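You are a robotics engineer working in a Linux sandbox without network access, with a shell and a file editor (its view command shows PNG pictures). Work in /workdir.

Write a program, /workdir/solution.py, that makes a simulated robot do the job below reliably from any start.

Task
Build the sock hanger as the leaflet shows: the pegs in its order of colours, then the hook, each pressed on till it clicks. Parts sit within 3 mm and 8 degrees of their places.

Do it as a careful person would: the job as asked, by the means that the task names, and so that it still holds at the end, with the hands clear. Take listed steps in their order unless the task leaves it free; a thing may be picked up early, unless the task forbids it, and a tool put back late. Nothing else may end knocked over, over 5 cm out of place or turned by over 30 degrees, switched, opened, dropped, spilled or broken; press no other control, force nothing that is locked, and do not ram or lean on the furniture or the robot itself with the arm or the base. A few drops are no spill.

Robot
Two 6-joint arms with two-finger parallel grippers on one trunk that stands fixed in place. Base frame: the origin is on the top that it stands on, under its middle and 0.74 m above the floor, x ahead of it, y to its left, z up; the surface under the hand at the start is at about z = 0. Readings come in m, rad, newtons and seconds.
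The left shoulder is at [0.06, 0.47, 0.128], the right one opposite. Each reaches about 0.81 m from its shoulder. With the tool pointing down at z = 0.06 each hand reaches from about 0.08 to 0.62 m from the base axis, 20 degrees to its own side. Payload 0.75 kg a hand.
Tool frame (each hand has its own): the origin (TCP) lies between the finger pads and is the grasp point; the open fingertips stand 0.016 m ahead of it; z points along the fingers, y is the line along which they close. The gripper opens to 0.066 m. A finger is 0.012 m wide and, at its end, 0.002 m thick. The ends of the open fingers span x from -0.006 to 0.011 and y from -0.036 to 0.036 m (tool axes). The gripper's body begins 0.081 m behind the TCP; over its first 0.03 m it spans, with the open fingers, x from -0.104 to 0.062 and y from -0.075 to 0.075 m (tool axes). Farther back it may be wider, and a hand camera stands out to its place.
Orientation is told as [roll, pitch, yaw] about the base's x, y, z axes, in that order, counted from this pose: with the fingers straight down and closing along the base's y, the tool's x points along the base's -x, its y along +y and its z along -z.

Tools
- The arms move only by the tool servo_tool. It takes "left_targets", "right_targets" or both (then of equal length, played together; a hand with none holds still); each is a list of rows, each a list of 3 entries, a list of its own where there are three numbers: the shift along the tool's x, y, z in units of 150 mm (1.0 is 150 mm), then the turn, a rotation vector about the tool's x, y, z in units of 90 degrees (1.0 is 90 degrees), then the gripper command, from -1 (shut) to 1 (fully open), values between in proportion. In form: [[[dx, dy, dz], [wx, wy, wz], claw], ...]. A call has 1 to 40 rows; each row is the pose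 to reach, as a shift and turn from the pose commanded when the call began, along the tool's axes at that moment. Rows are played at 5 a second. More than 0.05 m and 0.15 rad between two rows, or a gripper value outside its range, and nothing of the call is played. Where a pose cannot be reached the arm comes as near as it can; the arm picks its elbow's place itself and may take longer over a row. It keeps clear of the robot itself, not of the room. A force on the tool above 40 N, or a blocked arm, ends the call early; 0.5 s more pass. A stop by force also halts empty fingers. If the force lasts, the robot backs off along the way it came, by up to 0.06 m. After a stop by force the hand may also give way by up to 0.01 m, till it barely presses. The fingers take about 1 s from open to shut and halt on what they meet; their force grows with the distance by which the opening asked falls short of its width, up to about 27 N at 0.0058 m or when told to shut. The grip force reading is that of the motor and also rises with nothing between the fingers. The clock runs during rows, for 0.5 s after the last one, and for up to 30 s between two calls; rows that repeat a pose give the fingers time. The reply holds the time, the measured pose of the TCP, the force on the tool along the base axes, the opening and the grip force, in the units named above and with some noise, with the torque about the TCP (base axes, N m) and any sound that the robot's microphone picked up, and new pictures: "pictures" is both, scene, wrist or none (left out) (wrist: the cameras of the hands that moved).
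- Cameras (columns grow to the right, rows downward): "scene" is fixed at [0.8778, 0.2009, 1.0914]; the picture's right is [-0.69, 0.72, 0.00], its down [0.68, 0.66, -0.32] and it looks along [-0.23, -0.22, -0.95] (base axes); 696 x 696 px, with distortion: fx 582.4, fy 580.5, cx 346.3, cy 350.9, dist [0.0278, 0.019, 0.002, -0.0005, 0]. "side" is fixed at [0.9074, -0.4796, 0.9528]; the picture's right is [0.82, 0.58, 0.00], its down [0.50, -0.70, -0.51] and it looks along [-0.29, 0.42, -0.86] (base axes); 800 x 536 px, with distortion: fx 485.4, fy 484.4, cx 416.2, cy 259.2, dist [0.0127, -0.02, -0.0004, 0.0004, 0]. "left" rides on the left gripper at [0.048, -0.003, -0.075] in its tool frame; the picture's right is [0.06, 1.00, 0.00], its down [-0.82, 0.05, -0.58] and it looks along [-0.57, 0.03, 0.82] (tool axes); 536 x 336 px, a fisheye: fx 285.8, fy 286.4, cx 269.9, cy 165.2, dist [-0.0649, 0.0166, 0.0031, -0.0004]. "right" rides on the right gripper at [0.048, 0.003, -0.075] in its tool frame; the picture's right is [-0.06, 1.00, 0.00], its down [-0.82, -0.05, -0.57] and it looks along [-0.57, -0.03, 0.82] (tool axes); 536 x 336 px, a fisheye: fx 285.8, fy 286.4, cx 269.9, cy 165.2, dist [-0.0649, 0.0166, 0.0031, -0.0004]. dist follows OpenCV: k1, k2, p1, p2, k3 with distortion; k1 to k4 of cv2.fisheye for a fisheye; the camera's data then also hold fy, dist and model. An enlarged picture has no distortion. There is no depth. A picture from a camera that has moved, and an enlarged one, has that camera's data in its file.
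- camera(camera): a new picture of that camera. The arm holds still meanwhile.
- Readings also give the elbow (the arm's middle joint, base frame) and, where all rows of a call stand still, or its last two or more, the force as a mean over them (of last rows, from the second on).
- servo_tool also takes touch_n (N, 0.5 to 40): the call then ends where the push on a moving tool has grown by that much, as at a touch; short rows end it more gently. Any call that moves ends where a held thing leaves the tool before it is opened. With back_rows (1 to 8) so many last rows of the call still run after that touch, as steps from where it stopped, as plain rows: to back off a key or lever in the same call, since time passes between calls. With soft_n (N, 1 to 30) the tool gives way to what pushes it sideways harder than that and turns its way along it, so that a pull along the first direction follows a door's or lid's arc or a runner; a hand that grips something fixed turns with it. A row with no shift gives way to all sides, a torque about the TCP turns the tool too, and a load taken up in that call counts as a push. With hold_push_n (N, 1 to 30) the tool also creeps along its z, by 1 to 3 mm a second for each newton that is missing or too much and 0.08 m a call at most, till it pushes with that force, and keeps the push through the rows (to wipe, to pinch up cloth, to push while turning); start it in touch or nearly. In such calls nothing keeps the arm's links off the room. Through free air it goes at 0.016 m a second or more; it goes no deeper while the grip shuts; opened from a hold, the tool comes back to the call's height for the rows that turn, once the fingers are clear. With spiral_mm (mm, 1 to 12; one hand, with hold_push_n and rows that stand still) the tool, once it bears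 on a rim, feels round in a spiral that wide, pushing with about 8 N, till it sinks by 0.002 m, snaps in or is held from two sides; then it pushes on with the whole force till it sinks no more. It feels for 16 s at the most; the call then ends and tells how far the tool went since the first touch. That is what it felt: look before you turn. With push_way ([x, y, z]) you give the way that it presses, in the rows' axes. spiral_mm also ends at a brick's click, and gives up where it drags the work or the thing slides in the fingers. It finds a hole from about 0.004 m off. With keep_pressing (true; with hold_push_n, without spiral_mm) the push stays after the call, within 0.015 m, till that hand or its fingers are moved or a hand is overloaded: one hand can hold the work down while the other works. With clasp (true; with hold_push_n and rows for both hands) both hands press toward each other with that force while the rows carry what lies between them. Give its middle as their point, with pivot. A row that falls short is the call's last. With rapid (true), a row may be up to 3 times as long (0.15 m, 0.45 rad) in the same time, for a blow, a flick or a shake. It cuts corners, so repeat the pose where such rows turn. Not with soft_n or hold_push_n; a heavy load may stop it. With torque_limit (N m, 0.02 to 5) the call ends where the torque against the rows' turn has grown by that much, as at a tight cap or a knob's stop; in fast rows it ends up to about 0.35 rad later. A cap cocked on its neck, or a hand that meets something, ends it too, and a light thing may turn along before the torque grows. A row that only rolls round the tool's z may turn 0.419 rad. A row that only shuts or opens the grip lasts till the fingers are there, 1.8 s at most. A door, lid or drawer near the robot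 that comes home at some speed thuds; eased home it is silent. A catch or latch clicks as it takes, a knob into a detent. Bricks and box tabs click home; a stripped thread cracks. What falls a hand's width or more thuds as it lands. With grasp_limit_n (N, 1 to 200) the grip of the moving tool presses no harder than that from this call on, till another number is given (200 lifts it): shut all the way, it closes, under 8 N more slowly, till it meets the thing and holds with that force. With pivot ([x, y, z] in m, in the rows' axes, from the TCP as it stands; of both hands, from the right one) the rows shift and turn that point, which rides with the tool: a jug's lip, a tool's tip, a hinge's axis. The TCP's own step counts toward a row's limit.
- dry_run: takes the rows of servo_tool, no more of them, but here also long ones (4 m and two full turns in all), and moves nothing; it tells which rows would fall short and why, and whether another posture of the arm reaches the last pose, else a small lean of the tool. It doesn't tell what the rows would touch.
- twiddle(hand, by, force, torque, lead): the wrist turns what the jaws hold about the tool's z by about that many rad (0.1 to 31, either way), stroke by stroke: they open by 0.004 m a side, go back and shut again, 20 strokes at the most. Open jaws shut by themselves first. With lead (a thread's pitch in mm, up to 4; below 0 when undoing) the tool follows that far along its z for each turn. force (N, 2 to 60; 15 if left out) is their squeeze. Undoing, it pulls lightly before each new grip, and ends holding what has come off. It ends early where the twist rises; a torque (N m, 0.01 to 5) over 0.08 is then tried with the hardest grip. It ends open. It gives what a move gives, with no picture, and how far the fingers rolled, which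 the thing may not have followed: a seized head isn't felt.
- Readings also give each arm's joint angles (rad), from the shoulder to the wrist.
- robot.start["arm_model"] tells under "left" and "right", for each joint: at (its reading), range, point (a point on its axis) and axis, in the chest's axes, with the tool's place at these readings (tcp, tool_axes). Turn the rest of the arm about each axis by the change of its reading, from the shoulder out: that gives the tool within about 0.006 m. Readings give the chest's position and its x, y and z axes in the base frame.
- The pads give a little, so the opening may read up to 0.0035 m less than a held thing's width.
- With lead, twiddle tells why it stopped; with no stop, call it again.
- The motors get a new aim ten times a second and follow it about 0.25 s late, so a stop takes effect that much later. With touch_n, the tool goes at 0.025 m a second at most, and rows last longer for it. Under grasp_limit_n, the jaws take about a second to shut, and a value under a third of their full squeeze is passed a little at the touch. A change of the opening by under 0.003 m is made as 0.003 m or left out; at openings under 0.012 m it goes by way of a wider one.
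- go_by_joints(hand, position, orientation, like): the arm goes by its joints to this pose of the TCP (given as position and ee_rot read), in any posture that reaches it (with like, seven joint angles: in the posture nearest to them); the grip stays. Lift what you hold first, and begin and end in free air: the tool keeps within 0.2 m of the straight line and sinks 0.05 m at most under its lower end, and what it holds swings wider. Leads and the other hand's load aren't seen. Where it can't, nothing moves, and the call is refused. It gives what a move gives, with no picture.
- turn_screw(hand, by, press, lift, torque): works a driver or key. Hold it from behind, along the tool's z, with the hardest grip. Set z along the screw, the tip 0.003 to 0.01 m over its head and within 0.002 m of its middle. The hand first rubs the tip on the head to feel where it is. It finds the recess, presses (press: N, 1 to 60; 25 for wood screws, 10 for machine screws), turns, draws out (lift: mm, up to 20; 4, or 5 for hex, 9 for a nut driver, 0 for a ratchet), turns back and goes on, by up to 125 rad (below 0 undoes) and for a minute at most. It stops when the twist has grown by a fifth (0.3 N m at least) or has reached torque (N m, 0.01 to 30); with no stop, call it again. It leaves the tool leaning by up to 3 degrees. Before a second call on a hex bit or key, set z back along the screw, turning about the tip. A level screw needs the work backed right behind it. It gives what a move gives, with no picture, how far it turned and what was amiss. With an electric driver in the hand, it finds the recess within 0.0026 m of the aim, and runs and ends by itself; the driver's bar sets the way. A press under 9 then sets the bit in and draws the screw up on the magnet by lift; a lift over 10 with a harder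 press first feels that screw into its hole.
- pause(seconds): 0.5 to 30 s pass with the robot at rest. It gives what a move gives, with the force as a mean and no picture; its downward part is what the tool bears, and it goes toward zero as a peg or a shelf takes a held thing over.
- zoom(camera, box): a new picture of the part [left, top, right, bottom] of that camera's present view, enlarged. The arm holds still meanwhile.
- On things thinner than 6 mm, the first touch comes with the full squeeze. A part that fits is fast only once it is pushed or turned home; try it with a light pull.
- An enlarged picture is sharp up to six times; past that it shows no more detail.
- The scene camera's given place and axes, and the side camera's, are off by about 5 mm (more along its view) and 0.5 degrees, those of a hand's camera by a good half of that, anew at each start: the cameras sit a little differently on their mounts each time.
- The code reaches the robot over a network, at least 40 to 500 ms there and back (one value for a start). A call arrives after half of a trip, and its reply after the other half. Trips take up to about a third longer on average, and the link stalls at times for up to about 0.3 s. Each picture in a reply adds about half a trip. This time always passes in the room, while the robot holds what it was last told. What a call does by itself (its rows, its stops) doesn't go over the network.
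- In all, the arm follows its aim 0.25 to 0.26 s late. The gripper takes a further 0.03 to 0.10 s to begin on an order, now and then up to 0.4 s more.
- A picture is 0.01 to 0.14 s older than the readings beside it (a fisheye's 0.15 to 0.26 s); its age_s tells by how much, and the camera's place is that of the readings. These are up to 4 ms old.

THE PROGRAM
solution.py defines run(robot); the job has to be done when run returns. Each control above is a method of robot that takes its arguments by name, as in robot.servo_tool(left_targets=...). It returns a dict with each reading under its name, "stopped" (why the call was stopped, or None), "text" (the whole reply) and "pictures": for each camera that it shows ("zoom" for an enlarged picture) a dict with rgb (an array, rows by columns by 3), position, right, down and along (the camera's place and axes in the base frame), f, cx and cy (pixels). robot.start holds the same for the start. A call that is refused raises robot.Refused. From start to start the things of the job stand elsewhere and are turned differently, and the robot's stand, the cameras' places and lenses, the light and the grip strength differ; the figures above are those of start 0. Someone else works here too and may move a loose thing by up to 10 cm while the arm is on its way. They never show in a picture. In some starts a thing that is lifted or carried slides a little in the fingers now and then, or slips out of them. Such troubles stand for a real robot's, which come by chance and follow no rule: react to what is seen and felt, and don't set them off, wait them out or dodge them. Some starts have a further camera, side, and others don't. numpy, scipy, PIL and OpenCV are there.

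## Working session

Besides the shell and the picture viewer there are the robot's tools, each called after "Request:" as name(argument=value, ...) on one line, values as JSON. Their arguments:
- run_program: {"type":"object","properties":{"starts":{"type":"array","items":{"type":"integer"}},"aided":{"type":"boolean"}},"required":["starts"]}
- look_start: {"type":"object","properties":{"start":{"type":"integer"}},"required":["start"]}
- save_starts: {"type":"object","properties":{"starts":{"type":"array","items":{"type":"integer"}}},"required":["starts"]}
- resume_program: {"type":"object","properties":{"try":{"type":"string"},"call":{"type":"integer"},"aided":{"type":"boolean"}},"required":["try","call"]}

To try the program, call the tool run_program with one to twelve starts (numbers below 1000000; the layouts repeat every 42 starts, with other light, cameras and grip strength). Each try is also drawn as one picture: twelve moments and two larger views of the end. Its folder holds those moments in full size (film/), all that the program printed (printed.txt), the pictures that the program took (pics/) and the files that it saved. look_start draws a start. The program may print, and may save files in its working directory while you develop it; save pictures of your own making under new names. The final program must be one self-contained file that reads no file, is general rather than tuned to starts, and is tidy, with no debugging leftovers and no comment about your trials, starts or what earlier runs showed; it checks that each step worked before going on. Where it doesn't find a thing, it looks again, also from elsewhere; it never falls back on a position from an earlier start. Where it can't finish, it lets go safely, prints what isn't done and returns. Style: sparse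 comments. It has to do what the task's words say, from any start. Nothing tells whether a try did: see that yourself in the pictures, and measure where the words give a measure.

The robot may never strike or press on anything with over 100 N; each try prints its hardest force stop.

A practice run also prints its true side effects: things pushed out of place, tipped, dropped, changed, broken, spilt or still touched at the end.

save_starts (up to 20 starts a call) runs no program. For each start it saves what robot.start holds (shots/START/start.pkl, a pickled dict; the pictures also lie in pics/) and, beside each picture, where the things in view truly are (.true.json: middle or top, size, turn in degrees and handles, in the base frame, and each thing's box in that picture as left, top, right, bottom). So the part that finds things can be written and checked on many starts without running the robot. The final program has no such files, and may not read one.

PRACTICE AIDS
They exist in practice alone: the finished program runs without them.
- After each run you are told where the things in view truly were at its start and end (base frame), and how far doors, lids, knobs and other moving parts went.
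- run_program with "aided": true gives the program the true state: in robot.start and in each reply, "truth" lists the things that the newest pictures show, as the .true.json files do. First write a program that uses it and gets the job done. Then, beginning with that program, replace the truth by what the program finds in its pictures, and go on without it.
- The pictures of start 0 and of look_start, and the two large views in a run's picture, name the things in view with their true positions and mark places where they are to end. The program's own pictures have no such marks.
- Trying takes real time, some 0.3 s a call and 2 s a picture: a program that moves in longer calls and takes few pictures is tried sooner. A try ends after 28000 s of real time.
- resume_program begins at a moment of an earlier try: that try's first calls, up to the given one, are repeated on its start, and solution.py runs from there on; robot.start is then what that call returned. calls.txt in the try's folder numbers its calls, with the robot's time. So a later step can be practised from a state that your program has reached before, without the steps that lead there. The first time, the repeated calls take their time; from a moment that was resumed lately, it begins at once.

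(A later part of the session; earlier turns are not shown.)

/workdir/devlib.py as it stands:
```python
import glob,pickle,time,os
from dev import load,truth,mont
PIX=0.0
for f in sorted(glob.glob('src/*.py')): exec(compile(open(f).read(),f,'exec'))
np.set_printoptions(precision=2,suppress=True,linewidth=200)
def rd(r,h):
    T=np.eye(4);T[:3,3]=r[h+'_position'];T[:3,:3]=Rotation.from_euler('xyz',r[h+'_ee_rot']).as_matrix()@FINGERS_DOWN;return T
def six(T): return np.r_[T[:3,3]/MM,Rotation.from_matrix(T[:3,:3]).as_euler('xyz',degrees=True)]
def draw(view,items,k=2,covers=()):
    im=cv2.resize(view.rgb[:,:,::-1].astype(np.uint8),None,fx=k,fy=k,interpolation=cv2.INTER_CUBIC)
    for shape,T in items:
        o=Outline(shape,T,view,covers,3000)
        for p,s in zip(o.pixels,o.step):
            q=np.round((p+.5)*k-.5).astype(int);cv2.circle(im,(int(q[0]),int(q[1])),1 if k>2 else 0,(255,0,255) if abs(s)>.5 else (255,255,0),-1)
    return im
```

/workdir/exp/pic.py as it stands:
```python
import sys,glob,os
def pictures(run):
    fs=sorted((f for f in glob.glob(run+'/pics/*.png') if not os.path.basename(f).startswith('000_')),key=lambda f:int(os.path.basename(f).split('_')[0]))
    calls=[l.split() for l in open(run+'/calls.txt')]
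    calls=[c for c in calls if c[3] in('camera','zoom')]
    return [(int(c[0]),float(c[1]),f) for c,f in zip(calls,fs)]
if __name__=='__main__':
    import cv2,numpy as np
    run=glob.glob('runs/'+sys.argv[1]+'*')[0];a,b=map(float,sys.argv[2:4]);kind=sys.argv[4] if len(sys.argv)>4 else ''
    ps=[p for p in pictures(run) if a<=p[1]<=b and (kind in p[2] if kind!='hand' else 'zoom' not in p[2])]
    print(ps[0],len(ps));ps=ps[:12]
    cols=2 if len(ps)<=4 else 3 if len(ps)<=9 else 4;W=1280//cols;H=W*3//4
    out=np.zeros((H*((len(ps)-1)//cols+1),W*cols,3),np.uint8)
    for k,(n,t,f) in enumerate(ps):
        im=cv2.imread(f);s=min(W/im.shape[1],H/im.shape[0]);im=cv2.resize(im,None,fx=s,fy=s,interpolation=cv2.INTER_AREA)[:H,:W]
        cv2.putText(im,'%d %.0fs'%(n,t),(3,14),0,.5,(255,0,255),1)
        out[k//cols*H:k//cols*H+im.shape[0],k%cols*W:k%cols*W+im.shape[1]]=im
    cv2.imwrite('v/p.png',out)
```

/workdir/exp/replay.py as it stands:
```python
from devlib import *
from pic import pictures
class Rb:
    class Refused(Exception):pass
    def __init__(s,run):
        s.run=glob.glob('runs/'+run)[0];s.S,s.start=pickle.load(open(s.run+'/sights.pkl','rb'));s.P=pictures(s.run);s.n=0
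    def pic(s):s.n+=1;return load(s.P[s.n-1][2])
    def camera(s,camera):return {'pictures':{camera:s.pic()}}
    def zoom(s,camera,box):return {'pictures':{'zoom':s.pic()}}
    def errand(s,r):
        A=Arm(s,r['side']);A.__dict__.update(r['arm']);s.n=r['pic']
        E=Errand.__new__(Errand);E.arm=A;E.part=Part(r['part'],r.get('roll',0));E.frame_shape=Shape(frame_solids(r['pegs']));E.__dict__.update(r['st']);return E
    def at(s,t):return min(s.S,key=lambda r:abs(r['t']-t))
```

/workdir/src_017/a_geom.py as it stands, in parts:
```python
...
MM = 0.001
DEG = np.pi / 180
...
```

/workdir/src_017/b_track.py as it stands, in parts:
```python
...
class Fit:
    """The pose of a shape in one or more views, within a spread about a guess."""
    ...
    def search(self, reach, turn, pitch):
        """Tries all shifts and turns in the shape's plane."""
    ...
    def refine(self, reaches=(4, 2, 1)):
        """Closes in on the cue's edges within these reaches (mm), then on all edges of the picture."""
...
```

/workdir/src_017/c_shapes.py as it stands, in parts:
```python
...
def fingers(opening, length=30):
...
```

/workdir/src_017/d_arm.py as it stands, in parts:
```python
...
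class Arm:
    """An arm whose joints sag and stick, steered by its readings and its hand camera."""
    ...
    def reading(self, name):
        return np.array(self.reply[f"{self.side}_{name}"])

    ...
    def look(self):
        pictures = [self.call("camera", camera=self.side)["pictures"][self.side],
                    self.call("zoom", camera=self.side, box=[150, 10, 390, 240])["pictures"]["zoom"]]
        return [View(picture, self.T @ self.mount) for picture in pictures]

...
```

Request:
run_program(starts=[126,127,128,129,130,131,132,133,134,135,136,137])

```text
start 126: the program ran to its end; ended at 787 s after 641 calls; force stops 0; side effects: none; picture: runs/020_start126/film.png
truly, at the start (base frame, m): sock hanger frame middle [0.475, 0.004, 0.009], turned 104.0 degrees; red sock peg middle [0.504, -0.274, 0.011], turned 78.0 degrees; orange sock peg middle [0.56, 0.389, 0.011], turned 106.0 degrees; yellow sock peg middle [0.612, -0.296, 0.011], turned 78.0 degrees; green sock peg middle [0.59, -0.404, 0.011], turned 78.0 degrees; teal sock peg middle [0.542, 0.451, 0.011], turned 106.0 degrees; blue sock peg middle [0.482, -0.381, 0.011], turned 78.0 degrees; purple sock peg middle [0.577, 0.326, 0.011], turned 106.0 degrees; hanger hook middle [0.449, 0.358, 0.01], turned 106.0 degrees; hanger leaflet middle [0.224, -0.029, 0.133], turned 83.0 degrees; hanger hook tray middle [0.505, 0.373, 0.007], turned 106.0 degrees
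truly, at the end (base frame, m): sock hanger frame middle [0.448, -0.006, 0.009], turned 104.0 degrees; red sock peg middle [0.543, -0.137, 0.011], turned 104.0 degrees; orange sock peg middle [0.531, -0.089, 0.012], turned 104.0 degrees; yellow sock peg middle [0.519, -0.04, 0.012], turned 104.0 degrees; green sock peg middle [0.507, 0.008, 0.011], turned 104.0 degrees; teal sock peg middle [0.495, 0.057, 0.011], turned 104.0 degrees; blue sock peg middle [0.482, 0.105, 0.012], turned 104.0 degrees; purple sock peg middle [0.47, 0.154, 0.012], turned 104.0 degrees; hanger hook middle [0.387, -0.021, 0.011], turned 104.0 degrees; hanger hook tray middle [0.505, 0.373, 0.007], turned 106.0 degrees; hanger peg tray middle [0.55, -0.339, 0.007], turned 78.0 degrees
Setback: the yellow peg slid in the fingers.
The sock hanger is built.
real 1148 s

start 127: the program ran to its end; ended at 616 s after 539 calls; force stops 0; side effects: none; picture: runs/020_start127/film.png
truly, at the start (base frame, m): sock hanger frame middle [0.442, -0.011, 0.009], turned 105.0 degrees; red sock peg middle [0.46, -0.322, 0.011], turned 106.0 degrees; orange sock peg middle [0.558, 0.356, 0.011], turned 99.0 degrees; yellow sock peg middle [0.566, -0.293, 0.011], turned 106.0 degrees; green sock peg middle [0.595, -0.399, 0.011], turned 106.0 degrees; teal sock peg middle [0.548, 0.42, 0.011], turned 99.0 degrees; blue sock peg middle [0.49, -0.428, 0.011], turned 106.0 degrees; purple sock peg middle [0.567, 0.292, 0.011], turned 99.0 degrees; hanger hook middle [0.444, 0.339, 0.01], turned 99.0 degrees; hanger leaflet middle [0.2, -0.021, 0.133], turned 86.0 degrees; hanger hook tray middle [0.501, 0.347, 0.007], turned 99.0 degrees; hanger peg tray middle [0.531,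 -0.36, 0.007], turned 106.0 degrees
truly, at the end (base frame, m): sock hanger frame middle [0.437, -0.023, 0.009], turned 105.0 degrees; red sock peg middle [0.534, -0.152, 0.012], turned 105.0 degrees; orange sock peg middle [0.521, -0.104, 0.011], turned 105.0 degrees; yellow sock peg middle [0.508, -0.055, 0.011], turned 105.0 degrees; green sock peg middle [0.495, -0.007, 0.011], turned 105.0 degrees; teal sock peg middle [0.482, 0.041, 0.012], turned 105.0 degrees; blue sock peg middle [0.469, 0.089, 0.012], turned 105.0 degrees; purple sock peg middle [0.456, 0.138, 0.012], turned 105.0 degrees; hanger hook middle [0.376, -0.039, 0.011], turned 105.0 degrees; hanger hook tray middle [0.501, 0.347, 0.007], turned 99.0 degrees; hanger peg tray middle [0.531, -0.36, 0.007], turned 106.0 degrees
The sock hanger is built.
real 923 s

start 128: the program ran to its end; ended at 846 s after 587 calls; force stops 0; side effects: none; picture: runs/020_start128/film.png
truly, at the start (base frame, m): sock hanger frame middle [0.486, 0.01, 0.009], turned 90.0 degrees; red sock peg middle [0.426, -0.323, 0.011], turned 122.0 degrees; orange sock peg middle [0.57, 0.383, 0.011], turned 115.0 degrees; yellow sock peg middle [0.518, -0.264, 0.011], turned 122.0 degrees; green sock peg middle [0.577, -0.357, 0.011], turned 122.0 degrees; teal sock peg middle [0.542, 0.442, 0.011], turned 115.0 degrees; blue sock peg middle [0.485, -0.416, 0.011], turned 122.0 degrees; purple sock peg middle [0.597, 0.324, 0.011], turned 115.0 degrees; hanger hook middle [0.466, 0.334, 0.01], turned 115.0 degrees; hanger leaflet middle [0.193, 0.045, 0.133], turned 86.0 degrees; hanger hook tray middle [0.518, 0.359, 0.007], turned 115.0 degrees; hanger peg tray middle [0.504, -0.338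, 0.007], turned 122.0 degrees
truly, at the end (base frame, m): sock hanger frame middle [0.462, 0.026, 0.009], turned 91.0 degrees; red sock peg middle [0.525, -0.123, 0.011], turned 91.0 degrees; orange sock peg middle [0.524, -0.073, 0.012], turned 91.0 degrees; yellow sock peg middle [0.523, -0.023, 0.011], turned 91.0 degrees; green sock peg middle [0.522, 0.027, 0.011], turned 91.0 degrees; teal sock peg middle [0.521, 0.077, 0.011], turned 91.0 degrees; blue sock peg middle [0.52, 0.127, 0.012], turned 91.0 degrees; purple sock peg middle [0.519, 0.177, 0.012], turned 91.0 degrees; hanger hook middle [0.399, 0.026, 0.011], turned 90.0 degrees; hanger hook tray middle [0.518, 0.359, 0.007], turned 115.0 degrees; hanger peg tray middle [0.504, -0.338, 0.007], turned 122.0 degrees
The sock hanger is built.
real 1112 s

start 129: the program ran to its end; ended at 669 s after 586 calls; force stops 0; side effects: none; picture: runs/020_start129/film.png
truly, at the start (base frame, m): sock hanger frame middle [0.478, 0.051, 0.009], turned 77.0 degrees; red sock peg middle [0.454, -0.249, 0.011], turned 83.0 degrees; orange sock peg middle [0.567, 0.364, 0.011], turned 81.0 degrees; yellow sock peg middle [0.563, -0.262, 0.011], turned 83.0 degrees; green sock peg middle [0.551, -0.371, 0.011], turned 83.0 degrees; teal sock peg middle [0.577, 0.428, 0.011], turned 81.0 degrees; blue sock peg middle [0.441, -0.358, 0.011], turned 83.0 degrees; purple sock peg middle [0.557, 0.3, 0.011], turned 81.0 degrees; hanger hook middle [0.454, 0.383, 0.01], turned 81.0 degrees; hanger leaflet middle [0.199, 0.015, 0.133], turned 78.0 degrees; hanger peg tray middle [0.505, -0.31, 0.007], turned 83.0 degrees; hanger hook tray middle [0.511, 0.373, 0.007], turned 81.0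 degrees
truly, at the end (base frame, m): sock hanger frame middle [0.459, 0.08, 0.009], turned 76.0 degrees; red sock peg middle [0.482, -0.081, 0.011], turned 76.0 degrees; orange sock peg middle [0.494, -0.032, 0.012], turned 76.0 degrees; yellow sock peg middle [0.506, 0.017, 0.012], turned 76.0 degrees; green sock peg middle [0.517, 0.065, 0.012], turned 76.0 degrees; teal sock peg middle [0.529, 0.114, 0.012], turned 76.0 degrees; blue sock peg middle [0.541, 0.162, 0.011], turned 76.0 degrees; purple sock peg middle [0.553, 0.211, 0.012], turned 76.0 degrees; hanger hook middle [0.397, 0.095, 0.011], turned 77.0 degrees; hanger hook tray middle [0.511, 0.373, 0.007], turned 81.0 degrees; hanger peg tray middle [0.505, -0.31, 0.007], turned 83.0 degrees
The sock hanger is built.
real 972 s

start 130: the program ran to its end; ended at 255 s after 223 calls; force stops 0; side effects: none; picture: runs/020_start130/film.png
truly, at the start (base frame, m): sock hanger frame middle [0.466, 0.037, 0.009], turned 83.0 degrees; red sock peg middle [0.487, -0.262, 0.011], turned 90.0 degrees; orange sock peg middle [0.58, 0.384, 0.011], turned 95.0 degrees; yellow sock peg middle [0.597, -0.262, 0.011], turned 90.0 degrees; green sock peg middle [0.597, -0.372, 0.011], turned 90.0 degrees; teal sock peg middle [0.574, 0.449, 0.011], turned 95.0 degrees; blue sock peg middle [0.487, -0.372, 0.011], turned 90.0 degrees; purple sock peg middle [0.587, 0.319, 0.011], turned 95.0 degrees; hanger hook middle [0.467, 0.373, 0.01], turned 95.0 degrees; hanger leaflet middle [0.233, 0.006, 0.133], turned 101.0 degrees; hanger peg tray middle [0.545, -0.317, 0.007], turned 90.0 degrees; hanger hook tray middle [0.524, 0.379, 0.007], turned 95.0 degrees
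truly, at the end (base frame, m): sock hanger frame middle [0.466, 0.037, 0.009], turned 83.0 degrees; red sock peg middle [0.501, -0.306, 0.01], turned -83.0 degrees; orange sock peg middle [0.58, 0.384, 0.011], turned 95.0 degrees; yellow sock peg middle [0.598, -0.263, 0.011], turned 92.0 degrees; green sock peg middle [0.601, -0.373, 0.011], turned 91.0 degrees; teal sock peg middle [0.574, 0.449, 0.011], turned 95.0 degrees; blue sock peg middle [0.491, -0.376, 0.011], turned 91.0 degrees; purple sock peg middle [0.587, 0.319, 0.011], turned 95.0 degrees; hanger hook middle [0.467, 0.373, 0.01], turned 95.0 degrees; hanger hook tray middle [0.524, 0.379, 0.007], turned 95.0 degrees; hanger peg tray middle [0.547, -0.32, 0.007], turned 91.0 degrees
Setback: the red peg is not where it was seen.
Setback: the fingers did not get round the red peg.
Setback: the red peg is not where it was seen.
Setback: the fingers did not get round the red peg.
Setback: the fingers did not get round the red peg.
Setback: the red peg is not where it was seen.
Setback: the fingers did not get round the red peg.
Setback: the fingers did not get round the red peg.
Not done: the fingers did not get round the red peg. Still to go on: red, orange, yellow, green, teal, blue, purple, hook.
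real 367 s

start 131: the program ran to its end; ended at 903 s after 589 calls; force stops 0; side effects: none; picture: runs/020_start131/film.png
truly, at the start (base frame, m): sock hanger frame middle [0.437, 0.074, 0.009], turned 82.0 degrees; red sock peg middle [0.45, -0.204, 0.011], turned 73.0 degrees; orange sock peg middle [0.562, 0.394, 0.011], turned 58.0 degrees; yellow sock peg middle [0.556, -0.236, 0.011], turned 73.0 degrees; green sock peg middle [0.524, -0.341, 0.011], turned 73.0 degrees; teal sock peg middle [0.596, 0.449, 0.011], turned 58.0 degrees; blue sock peg middle [0.419, -0.31, 0.011], turned 73.0 degrees; purple sock peg middle [0.527, 0.339, 0.011], turned 58.0 degrees; hanger hook middle [0.465, 0.455, 0.01], turned 58.0 degrees; hanger leaflet middle [0.206, 0.043, 0.133], turned 86.0 degrees; hanger peg tray middle [0.491, -0.273, 0.007], turned 73.0 degrees; hanger hook tray middle [0.514, 0.424, 0.007], turned 58.0 degrees
truly, at the end (base frame, m): sock hanger frame middle [0.425, 0.054, 0.009], turned 83.0 degrees; red sock peg middle [0.465, -0.103, 0.011], turned 82.0 degrees; orange sock peg middle [0.472, -0.053, 0.011], turned 83.0 degrees; yellow sock peg middle [0.478, -0.003, 0.012], turned 82.0 degrees; green sock peg middle [0.485, 0.046, 0.011], turned 82.0 degrees; teal sock peg middle [0.491, 0.096, 0.012], turned 83.0 degrees; blue sock peg middle [0.498, 0.145, 0.011], turned 82.0 degrees; purple sock peg middle [0.504, 0.195, 0.012], turned 83.0 degrees; hanger hook middle [0.362, 0.062, 0.011], turned 83.0 degrees; hanger hook tray middle [0.514, 0.424, 0.007], turned 58.0 degrees; hanger peg tray middle [0.491, -0.273, 0.007], turned 73.0 degrees
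Setback: the blue peg slid in the fingers.
The sock hanger is built.
real 1159 s

start 132: the program ran to its end; ended at 742 s after 592 calls; force stops 0; side effects: none; picture: runs/020_start132/film.png
truly, at the start (base frame, m): sock hanger frame middle [0.454, 0.019, 0.009], turned 78.0 degrees; red sock peg middle [0.446, -0.277, 0.011], turned 102.0 degrees; orange sock peg middle [0.581, 0.323, 0.011], turned 89.0 degrees; yellow sock peg middle [0.554, -0.254, 0.011], turned 102.0 degrees; green sock peg middle [0.577, -0.362, 0.011], turned 102.0 degrees; teal sock peg middle [0.582, 0.388, 0.011], turned 89.0 degrees; blue sock peg middle [0.469, -0.384, 0.011], turned 102.0 degrees; purple sock peg middle [0.58, 0.258, 0.011], turned 89.0 degrees; hanger hook middle [0.467, 0.325, 0.01], turned 89.0 degrees; hanger leaflet middle [0.221, 0.007, 0.133], turned 78.0 degrees; hanger hook tray middle [0.525, 0.324, 0.007], turned 89.0 degrees; hanger peg tray middle [0.515, -0.318, 0.007], turned 102.0 degrees
truly, at the end (base frame, m): sock hanger frame middle [0.426, 0.006, 0.009], turned 77.0 degrees; red sock peg middle [0.451, -0.153, 0.012], turned 77.0 degrees; orange sock peg middle [0.462, -0.105, 0.011], turned 77.0 degrees; yellow sock peg middle [0.473, -0.056, 0.012], turned 77.0 degrees; green sock peg middle [0.484, -0.007, 0.012], turned 77.0 degrees; teal sock peg middle [0.496, 0.042, 0.012], turned 78.0 degrees; blue sock peg middle [0.507, 0.091, 0.012], turned 78.0 degrees; purple sock peg middle [0.518, 0.139, 0.012], turned 77.0 degrees; hanger hook middle [0.364, 0.02, 0.011], turned 77.0 degrees; hanger hook tray middle [0.525, 0.324, 0.007], turned 89.0 degrees; hanger peg tray middle [0.515, -0.318, 0.007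], turned 102.0 degrees
The sock hanger is built.
real 1051 s

start 133: the program ran to its end; ended at 698 s after 532 calls; force stops 0; side effects: none; picture: runs/020_start133/film.png
truly, at the start (base frame, m): sock hanger frame middle [0.442, 0.037, 0.009], turned 108.0 degrees; red sock peg middle [0.488, -0.255, 0.011], turned 76.0 degrees; orange sock peg middle [0.566, 0.346, 0.011], turned 79.0 degrees; yellow sock peg middle [0.595, -0.282, 0.011], turned 76.0 degrees; green sock peg middle [0.568, -0.389, 0.011], turned 76.0 degrees; teal sock peg middle [0.579, 0.41, 0.011], turned 79.0 degrees; blue sock peg middle [0.461, -0.362, 0.011], turned 76.0 degrees; purple sock peg middle [0.554, 0.282, 0.011], turned 79.0 degrees; hanger hook middle [0.454, 0.368, 0.01], turned 79.0 degrees; hanger leaflet middle [0.191, -0.023, 0.133], turned 85.0 degrees; hanger peg tray middle [0.531, -0.323, 0.007], turned 76.0 degrees; hanger hook tray middle [0.511, 0.357, 0.007], turned 79.0 degrees
truly, at the end (base frame, m): sock hanger frame middle [0.436, 0.032, 0.009], turned 106.0 degrees; red sock peg middle [0.536, -0.095, 0.011], turned 107.0 degrees; orange sock peg middle [0.522, -0.046, 0.012], turned 108.0 degrees; yellow sock peg middle [0.508, 0.001, 0.012], turned 106.0 degrees; green sock peg middle [0.494, 0.048, 0.012], turned 105.0 degrees; teal sock peg middle [0.48, 0.097, 0.012], turned 106.0 degrees; blue sock peg middle [0.466, 0.145, 0.012], turned 106.0 degrees; purple sock peg middle [0.452, 0.193, 0.012], turned 106.0 degrees; hanger hook middle [0.376, 0.014, 0.011], turned 106.0 degrees; hanger hook tray middle [0.511, 0.357, 0.007], turned 79.0 degrees; hanger peg tray middle [0.531, -0.323, 0.007], turned 76.0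 degrees
The sock hanger is built.
real 1006 s

start 134: the program ran to its end; ended at 703 s after 624 calls; force stops 0; side effects: none; picture: runs/020_start134/film.png
truly, at the start (base frame, m): sock hanger frame middle [0.475, 0.015, 0.009], turned 99.0 degrees; red sock peg middle [0.441, -0.25, 0.011], turned 82.0 degrees; orange sock peg middle [0.573, 0.373, 0.011], turned 95.0 degrees; yellow sock peg middle [0.55, -0.265, 0.011], turned 82.0 degrees; green sock peg middle [0.535, -0.374, 0.011], turned 82.0 degrees; teal sock peg middle [0.568, 0.438, 0.011], turned 95.0 degrees; blue sock peg middle [0.426, -0.359, 0.011], turned 82.0 degrees; purple sock peg middle [0.579, 0.309, 0.011], turned 95.0 degrees; hanger hook middle [0.459, 0.363, 0.01], turned 95.0 degrees; hanger leaflet middle [0.229, 0.041, 0.133], turned 91.0 degrees; hanger hook tray middle [0.517, 0.368, 0.007], turned 95.0 degrees; hanger peg tray middle [0.491, -0.313, 0.007], turned 82.0 degrees
truly, at the end (base frame, m): sock hanger frame middle [0.475, -0.027, 0.009], turned 98.0 degrees; red sock peg middle [0.556, -0.166, 0.011], turned 99.0 degrees; orange sock peg middle [0.549, -0.117, 0.012], turned 99.0 degrees; yellow sock peg middle [0.542, -0.067, 0.011], turned 98.0 degrees; green sock peg middle [0.534, -0.018, 0.011], turned 99.0 degrees; teal sock peg middle [0.527, 0.032, 0.012], turned 98.0 degrees; blue sock peg middle [0.52, 0.081, 0.012], turned 98.0 degrees; purple sock peg middle [0.513, 0.131, 0.012], turned 99.0 degrees; hanger hook middle [0.412, -0.036, 0.011], turned 98.0 degrees; hanger hook tray middle [0.517, 0.368, 0.007], turned 95.0 degrees; hanger peg tray middle [0.491, -0.313, 0.007], turned 82.0 degrees
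The sock hanger is built.
real 1064 s

start 135: the program ran to its end; ended at 737 s after 592 calls; force stops 0; side effects: none; picture: runs/020_start135/film.png
truly, at the start (base frame, m): sock hanger frame middle [0.462, 0.086, 0.009], turned 95.0 degrees; red sock peg middle [0.426, -0.211, 0.011], turned 91.0 degrees; orange sock peg middle [0.569, 0.407, 0.011], turned 93.0 degrees; yellow sock peg middle [0.536, -0.209, 0.011], turned 91.0 degrees; green sock peg middle [0.537, -0.319, 0.011], turned 91.0 degrees; teal sock peg middle [0.565, 0.472, 0.011], turned 93.0 degrees; blue sock peg middle [0.427, -0.321, 0.011], turned 91.0 degrees; purple sock peg middle [0.573, 0.342, 0.011], turned 93.0 degrees; hanger hook middle [0.455, 0.401, 0.01], turned 93.0 degrees; hanger leaflet middle [0.211, 0.086, 0.133], turned 95.0 degrees; hanger peg tray middle [0.485, -0.265, 0.007], turned 91.0 degrees; hanger hook tray middle [0.512, 0.404, 0.007], turned 93.0 degrees
truly, at the end (base frame, m): sock hanger frame middle [0.421, 0.097, 0.009], turned 94.0 degrees; red sock peg middle [0.492, -0.048, 0.011], turned 95.0 degrees; orange sock peg middle [0.488, 0.001, 0.011], turned 94.0 degrees; yellow sock peg middle [0.485, 0.051, 0.011], turned 94.0 degrees; green sock peg middle [0.481, 0.101, 0.012], turned 94.0 degrees; teal sock peg middle [0.478, 0.151, 0.012], turned 95.0 degrees; blue sock peg middle [0.474, 0.201, 0.012], turned 94.0 degrees; purple sock peg middle [0.47, 0.251, 0.012], turned 94.0 degrees; hanger hook middle [0.358, 0.092, 0.011], turned 94.0 degrees; hanger hook tray middle [0.512, 0.404, 0.007], turned 93.0 degrees; hanger peg tray middle [0.485, -0.265, 0.007], turned 91.0 degrees
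The sock hanger is built.
real 1038 s

start 136: the program ran to its end; ended at 741 s after 655 calls; force stops 0; side effects: none; picture: runs/020_start136/film.png
truly, at the start (base frame, m): sock hanger frame middle [0.463, -0.013, 0.009], turned 89.0 degrees; red sock peg middle [0.461, -0.265, 0.011], turned 83.0 degrees; orange sock peg middle [0.56, 0.333, 0.011], turned 79.0 degrees; yellow sock peg middle [0.571, -0.278, 0.011], turned 83.0 degrees; green sock peg middle [0.558, -0.387, 0.011], turned 83.0 degrees; teal sock peg middle [0.572, 0.397, 0.011], turned 79.0 degrees; blue sock peg middle [0.449, -0.374, 0.011], turned 83.0 degrees; purple sock peg middle [0.548, 0.269, 0.011], turned 79.0 degrees; hanger hook middle [0.447, 0.354, 0.01], turned 79.0 degrees; hanger leaflet middle [0.209, 0.021, 0.133], turned 78.0 degrees; hanger hook tray middle [0.504, 0.343, 0.007], turned 79.0 degrees; hanger peg tray middle [0.513, -0.326, 0.007], turned 83.0 degrees
truly, at the end (base frame, m): sock hanger frame middle [0.446, -0.009, 0.009], turned 91.0 degrees; red sock peg middle [0.508, -0.158, 0.012], turned 91.0 degrees; orange sock peg middle [0.507, -0.108, 0.011], turned 91.0 degrees; yellow sock peg middle [0.507, -0.058, 0.012], turned 90.0 degrees; green sock peg middle [0.506, -0.008, 0.012], turned 90.0 degrees; teal sock peg middle [0.506, 0.042, 0.012], turned 90.0 degrees; blue sock peg middle [0.505, 0.092, 0.012], turned 90.0 degrees; purple sock peg middle [0.504, 0.142, 0.012], turned 91.0 degrees; hanger hook middle [0.383, -0.009, 0.011], turned 90.0 degrees; hanger hook tray middle [0.504, 0.343, 0.007], turned 79.0 degrees; hanger peg tray middle [0.513, -0.326, 0.007], turned 83.0 degrees
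The sock hanger is built.
real 1100 s

start 137: the program ran to its end; ended at 991 s after 640 calls; force stops 0; side effects: none; picture: runs/020_start137/film.png
truly, at the start (base frame, m): sock hanger frame middle [0.458, 0.007, 0.009], turned 90.0 degrees; red sock peg middle [0.503, -0.258, 0.011], turned 69.0 degrees; orange sock peg middle [0.559, 0.365, 0.011], turned 93.0 degrees; yellow sock peg middle [0.606, -0.298, 0.011], turned 69.0 degrees; green sock peg middle [0.567, -0.4, 0.011], turned 69.0 degrees; teal sock peg middle [0.555, 0.429, 0.011], turned 93.0 degrees; blue sock peg middle [0.464, -0.361, 0.011], turned 69.0 degrees; purple sock peg middle [0.562, 0.3, 0.011], turned 93.0 degrees; hanger hook middle [0.444, 0.358, 0.01], turned 93.0 degrees; hanger leaflet middle [0.21, 0.016, 0.133], turned 87.0 degrees; hanger hook tray middle [0.502, 0.361, 0.007], turned 93.0 degrees
truly, at the end (base frame, m): sock hanger frame middle [0.434, -0.006, 0.009], turned 90.0 degrees; red sock peg middle [0.495, -0.156, 0.012], turned 91.0 degrees; orange sock peg middle [0.495, -0.106, 0.012], turned 90.0 degrees; yellow sock peg middle [0.494, -0.056, 0.011], turned 90.0 degrees; green sock peg middle [0.494, -0.006, 0.012], turned 90.0 degrees; teal sock peg middle [0.494, 0.044, 0.012], turned 90.0 degrees; blue sock peg middle [0.493, 0.094, 0.012], turned 90.0 degrees; purple sock peg middle [0.493, 0.144, 0.012], turned 90.0 degrees; hanger hook middle [0.37, -0.006, 0.011], turned 90.0 degrees; hanger hook tray middle [0.502, 0.361, 0.007], turned 93.0 degrees; hanger peg tray middle [0.538, -0.331, 0.007], turned 69.0 degrees
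Setback: the purple peg slid in the fingers.
The sock hanger is built.
real 1228 s
```

```bash
cd /workdir; ./py exp/sm.py 020_start130; grep -v "^$" runs/020_start130/log.txt | cut -c1-170 | head -60
```

```text
020_start130 seat max 0.0 0.0 0.0 q0 reR10 1/0 !sight_loose | reR0 4/0 !take | frR20 2/0 !sight_loose | reR10 5/0 !take | frR0 4/0 | reR0 4/0 !take | frR20 2/0 !sight_loose | reR10 4/0 !take | frR0 4/0 | reR0 4/0 !take
calib right 71
calib left 93
survey scene pic 7 leaflet (236 7 11) frame (502 34 -7) 93 91 87
['red', 'orange', 'yellow', 'green', 'teal', 'blue', 'purple']
survey scene pic 11 leaflet (236 7 11) frame (502 34 -7) 93 91 87
   part red peg (463 -262 -0)  86 30x7 42x7 39x7 40x7 37x7
PLAN red peg right lean 10 mount m25
  take 
   loose [-13.6   1.1  65.9] moved [ -0.0  -0.0   0.0  -0.0   0.0   0.0] 78 t21 F[ -3.4  -1.9   0.3] w65.9 
TROUBLE in sight_loose the red peg is not where it was seen q 6x25
survey scene pic 19 leaflet (236 7 11) frame (502 34 -7) 93 91 87
   part red peg (471 -309 -26)  90 31x7 44x7 37x7 40x7 39x7
PLAN red peg right lean 0 mount m25
  take 
   loose [ -0.4   2.9  68.7] moved [ -0.0   0.0  -0.0   0.0   0.0   0.0] 81 t42 F[ -3.7  -2.2  -1.4] w65.9 
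   loose [ -1.0  -3.2  22.1] moved [ -0.0  -0.0  -0.0   0.0  -0.0   0.0] 75 t45 F[  0.5   0.9   1.7] w32.1 
   loose [  0.3  -1.0   7.1] moved [ -0.0  -0.0  -0.0  -0.0  -0.0   0.0] 79 t47 F[ -0.8  -0.8   8.2] w31.6 
   loose [  0.4  -0.5   7.1] moved [ -0.0  -0.0  -0.0   0.0   0.0  -0.0] 81 t48 F[ -3.2  -2.2  16.0] w32.8 
TROUBLE in take the fingers did not get round the red peg q 
survey scene pic 31 leaflet (236 7 11) frame (502 34 -7) 93 91 87
   part red peg (471 -308 -26)  89 34x7 44x7 38x7 40x7 39x7
PLAN free right lean 20 [ 19.2  16.1   0.0] m99
  take 
   loose [-25.8   3.6  64.0] moved [  0.0  -0.0  -0.0   0.0  -0.0  -0.0] 79 t64 F[ -3.1  -1.7   0.2] w65.9 
   loose [ -0.8  -3.4  19.5] moved [  0.0   0.0  -0.0  -0.0   0.0   0.0] 71 t68 F[ -2.7  -1.8   0.4] w26.0 
TROUBLE in sight_loose the red peg is not where it was seen q 22x25
survey scene pic 41 leaflet (236 7 11) frame (502 34 -7) 93 91 87
   part red peg (471 -308 -7) ROLL-1 39x7 49x7 41x7 64 40x7 90
PLAN red peg right lean 10 mount m25
  take 
   loose [-12.7   3.5  67.5] moved [ -0.0  -0.0   0.0  -0.0  -0.0  -0.0] 77 t87 F[ -2.5  -1.5  -0.2] w65.9 
   loose [ -3.6  -2.5  21.0] moved [  0.0  -0.0   0.0  -0.0  -0.0  -0.0] 83 t90 F[ -0.6   0.3   1.3] w28.0 
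   loose [  0.4   0.9   6.1] moved [  0.0   0.0  -0.0  -0.0  -0.0  -0.0] 81 t92 F[  0.3   0.4   1.8] w28.0 
   loose [  0.5   1.0   4.5] moved [  0.0  -0.0   0.0   0.0  -0.0  -0.0] 81 t94 F[ -4.4  -1.1   8.2] w28.0 
   loose [  0.5   1.0   4.6] moved [  0.0   0.0   0.0  -0.0   0.0   0.0] 82 t95 F[ -4.8  -0.9  11.0] w28.0 
TROUBLE in take the fingers did not get round the red peg q 
survey scene pic 55 leaflet (236 7 11) frame (502 34 -7) 93 91 87
   part red peg (471 -308 -7) ROLL-1 33x7 49x7 41x7 64 35x7 90
PLAN free right lean 0 [ 19.2  16.1   0.0] m99
  take 
   loose [ -2.3  -0.1  66.2] moved [  0.0   0.0   0.0   0.0   0.0  -0.0] 83 t111 F[ -4.3  -1.8  -0.5] w65.9 
   loose [ -0.3  -1.0  23.6] moved [  0.0   0.0   0.0   0.0  -0.0  -0.0] 74 t114 F[  0.8  -0.2   0.5] w21.6 
   loose [  0.4  -0.4   6.5] moved [  0.0   0.0   0.0  -0.0  -0.0   0.0] 80 t117 F[  1.0   0.8   1.0] w21.6 
   loose [  0.1  -0.4  -0.2] moved [  0.0   0.0   0.0   0.0  -0.0  -0.0] 78 t118 F[  1.0   0.6   1.8] w21.6 
  slide 
   end [ 19.0  18.7   0.9   0.1  -0.4  -0.0] t125 F[  0.8  -0.2   1.1] w12.2 
survey scene pic 67 leaflet (236 7 11) frame (502 34 -7) 93 91 87
   part red peg (492 -295 -5) ROLL-1 51x7 42x7 63 43x7 90 44x7
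PLAN red peg right lean 0 mount m25
  take 
   loose [ -1.3  -1.3  62.0] moved [  0.0   0.0   0.0  -0.0  -0.0  -0.0] 84 t141 F[ -4.6  -2.1  -1.1] w65.9 
   loose [ -2.7  -0.8  21.0] moved [  0.0   0.0  -0.0   0.0   0.0  -0.0] 83 t144 F[ -1.4  -0.1   1.3] w28.0 
   loose [  0.2   0.4   5.2] moved [  0.0   0.0  -0.0  -0.0   0.0  -0.0] 82 t146 F[  0.0   0.0   3.4] w28.0 
   loose [  0.1   0.5   5.1] moved [  0.0  -0.0   0.0  -0.0  -0.0   0.0] 82 t147 F[ -0.1   0.5  11.6] w27.9 
TROUBLE in take the fingers did not get round the red peg q 
survey scene pic 79 leaflet (236 7 11) frame (502 34 -7) 93 91 87
   part red peg (492 -295 -5) ROLL-1 50x7 38x7 63 44x7 91 42x7
PLAN free right lean 20 [-19.2 -16.1   0.0] m99
  take 
   loose [-27.2   5.8  62.0] moved [  0.0   0.0  -0.0   0.0   0.0  -0.0] 81 t164 F[ -3.0  -1.9  -0.6] w65.9 
```

View /workdir/runs/020_start130/film.png

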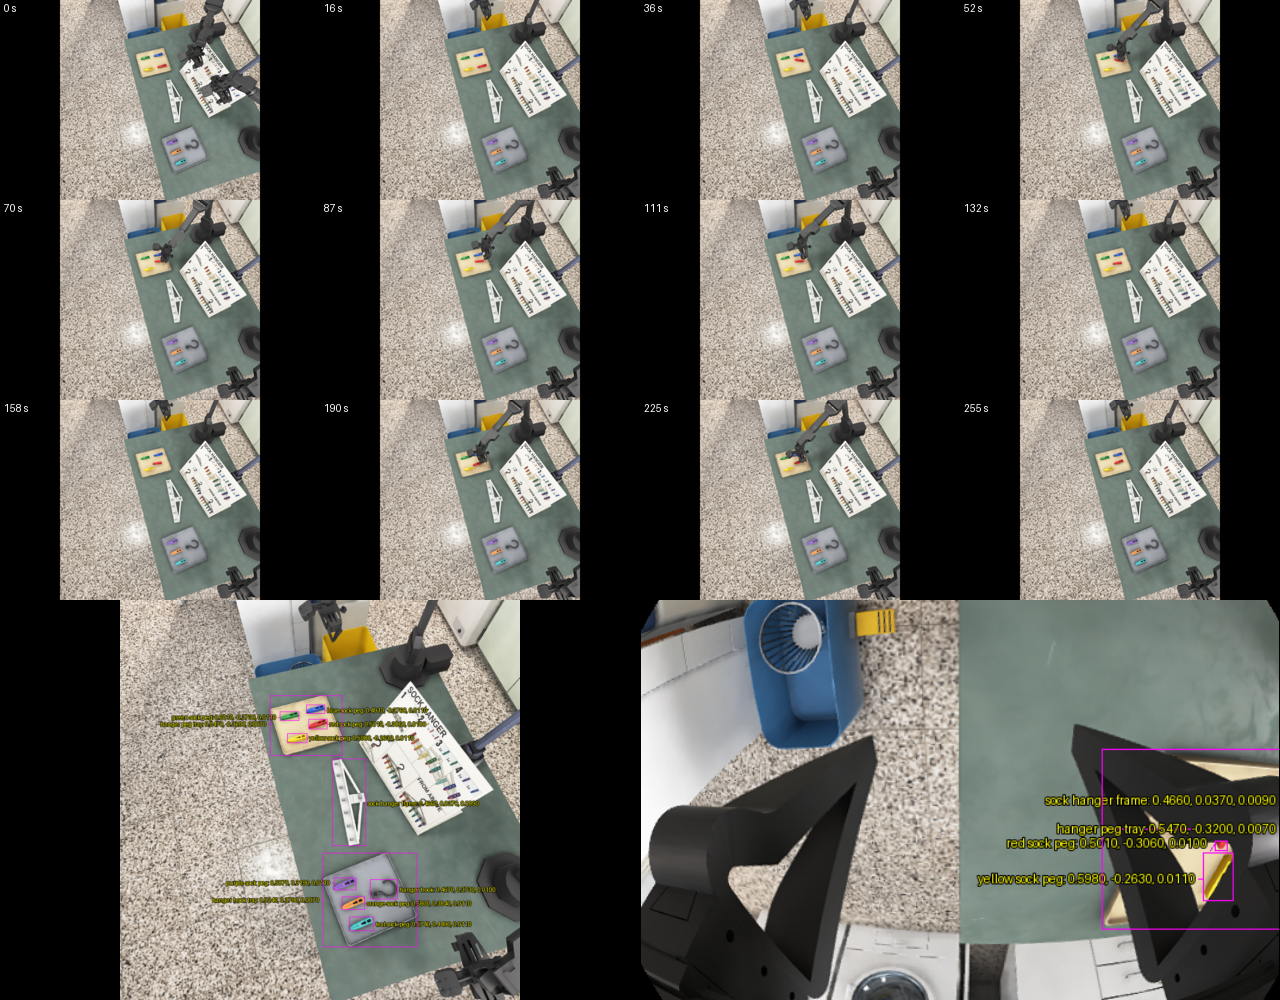

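```bash
cd /workdir && grep -h calib runs/013*/log.txt runs/020*/log.txt | awk '{printf "%s%s ", substr($2,1,1), $3 ($4?"/"$4:"")}'; echo; cat > exp/cal.py <<'E'
from replay import *
import sys
ims=[]
for run in sorted(sum((glob.glob('runs/'+p+'*') for p in sys.argv[1:]),[])):
    R=Rb(run[5:]);out=run[5:]
    for side in('right','left'):
        A=Arm(R,side);V=A.look();sh=fingers(A.reading('gripper_width'))
        f=Fit(sh,A.T,V,darkness,(3,3,3,.3,.3,.3));f.search(9*MM,0,MM);x0=f.x.copy();f.refine((3,2,1))
        out+=' | %s q%.0f %s %s'%(side[0],f.quality*100,(x0[:2]*1e3).round(0),np.r_[f.x[:3]*1e3,f.x[3:]/DEG].round(1))
        if '130' in run and side=='right':ims=[draw(V[0],[(sh,f.T)],2),cv2.resize(draw(V[1],[(sh,f.T)],1),(700,672))]
    print(out)
cv2.imwrite('v/p.png',np.hstack(ims))
E
./py exp/cal.py 020 013
```

```text
r91 l92 r93 l90 r92 l93 r91 l92 r92 l92 r94 l91 r92 l91 r90 l92 r94 l90 r89 l92 r92 l92 r92 l91 r93 l93 r91 l91 r91 l93 r93 l93 r71 l93 r91 l93 r93 l93 r92 l93 r91 l92 r91 l92 r89 l91 r91 l92 
013_start100 | r q91 [-1. -3.] [-1.4 -3.1  1.6  0.1  0.1 -0.2] | l q92 [1. 2.] [ 0.6  1.5  1.6 -0.2  0.1  0.1]
013_start102 | r q93 [-2.  1.] [-1.1  1.1 -2.3  0.2 -0.1 -0.3] | l q90 [3. 0.] [ 2.8  0.4  0.4 -0.  -0.   0.1]
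013_start122 | r q92 [-3.  0.] [-2.8 -0.4  0.5 -0.1 -0.2 -0. ] | l q93 [-1.  0.] [-1.6 -0.5  1.5 -0.3 -0.2  0.4]
013_start85 | r q91 [2. 2.] [ 1.9  2.3 -0.   0.1 -0.  -0.1] | l q92 [-2.  1.] [-1.2  0.9 -1.7 -0.  -0.2 -0. ]
013_start87 | r q92 [1. 1.] [ 0.9  1.2  1.6 -0.1 -0.1 -0.2] | l q92 [ 1. -2.] [ 1.6 -2.1 -2.  -0.   0.   0.1]
013_start88 | r q94 [-2. -2.] [-2.8 -1.9  2.1  0.3 -0.  -0.3] | l q91 [-5. -4.] [-5.6 -4.4  2.2  0.  -0.4  0.1]
013_start89 | r q92 [0. 4.] [ 0.5  3.7 -3.9 -0.3  0.  -0.1] | l q91 [1. 0.] [ 0.2  0.5  3.4 -0.3  0.1  0.1]
013_start91 | r q90 [-1.  2.] [-1.5  1.8  3.1 -0.  -0.2 -0.2] | l q92 [-3. -2.] [-4.1 -1.7  5.8 -0.1 -0.1  0.2]
013_start93 | r q94 [-5. -7.] [-5.3 -7.2  2.7  0.4 -0.3 -0.1] | l q90 [-4.  3.] [-4.1  2.9  1.1 -0.2 -0.1 -0.1]
013_start96 | r q89 [ 4. -2.] [ 5.9 -0.4 -5.2 -0.   0.1  0.2] | l q92 [ 1. -3.] [ 1.4 -2.3 -0.1 -0.   0.1  0.2]
013_start98 | r q92 [ 2. -3.] [ 2.2 -2.4 -2.1  0.1  0.1  0.2] | l q92 [-2.  0.] [-3.2  0.1  3.2 -0.1 -0.1  0.1]
013_start99 | r q92 [3. 2.] [ 3.   2.  -0.2 -0.2  0.3  0.1] | l q91 [-7. -2.] [-8.7 -1.8  4.5 -0.1 -0.3  0.4]
020_start126 | r q93 [-2. -1.] [-2.1 -0.6  0.4  0.  -0.2 -0.1] | l q93 [-1.  1.] [-2.6  2.4  6.  -0.3 -0.1  0.3]
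020_start127 | r q91 [5. 0.] [ 4.9 -0.   1.6  0.   0.3 -0.2] | l q91 [-2.  1.] [-2.2  1.1  0.2 -0.1 -0.1 -0.1]
020_start128 | r q91 [1. 3.] [ 0.2  3.5  4.3 -0.3  0.3  0.1] | l q93 [-1.  3.] [-1.6  3.1  2.4 -0.2  0.1 -0. ]
020_start129 | r q93 [-2. -2.] [-2.  -1.9  0.2  0.2 -0.1 -0.5] | l q93 [ 1. -3.] [ 1.  -2.7  1.9  0.  -0.   0.1]
020_start130 | r q71 [-1.  6.] [ 0.1  7.  -3.5 -0.3  0.   0.9] | l q93 [0. 3.] [-0.2  2.6  1.4 -0.2 -0.   0.1]
020_start131 | r q91 [2. 1.] [ 2.7  0.8 -0.5 -0.1  0.  -0.1] | l q93 [-2.  1.] [-2.   0.7  0.9 -0.1 -0.1 -0.2]
020_start132 | r q93 [-2. -2.] [-3.3 -2.1  5.3  0.1 -0.2 -0.1] | l q93 [0. 6.] [-0.7  5.8  1.9 -0.2  0.  -0. ]
020_start133 | r q92 [-1. -1.] [-2.1 -0.7  3.1  0.2 -0.1 -0.3] | l q93 [0. 3.] [-0.   3.5  2.5 -0.2  0.  -0.1]
020_start134 | r q91 [ 0. -1.] [-0.7 -1.   3.6  0.2  0.1 -0.2] | l q92 [3. 0.] [ 3.4 -0.1 -2.7  0.1  0.1  0.1]
020_start135 | r q91 [ 1. -1.] [ 1.4 -0.7 -0.4  0.1  0.1 -0.2] | l q92 [-1.  0.] [-1.8  0.2  3.3 -0.1  0.1  0.1]
020_start136 | r q89 [2. 5.] [ 3.6  3.5 -4.2 -0.2  0.2 -0.1] | l q91 [ 2. -2.] [ 2.5 -1.5 -0.8 -0.   0.2  0.3]
020_start137 | r q91 [-1. -3.] [-2.  -3.2  5.7  0.2 -0.1 -0.2] | l q92 [-1. -1.] [-1.4 -0.9  2.  -0.   0.2 -0.1]
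```

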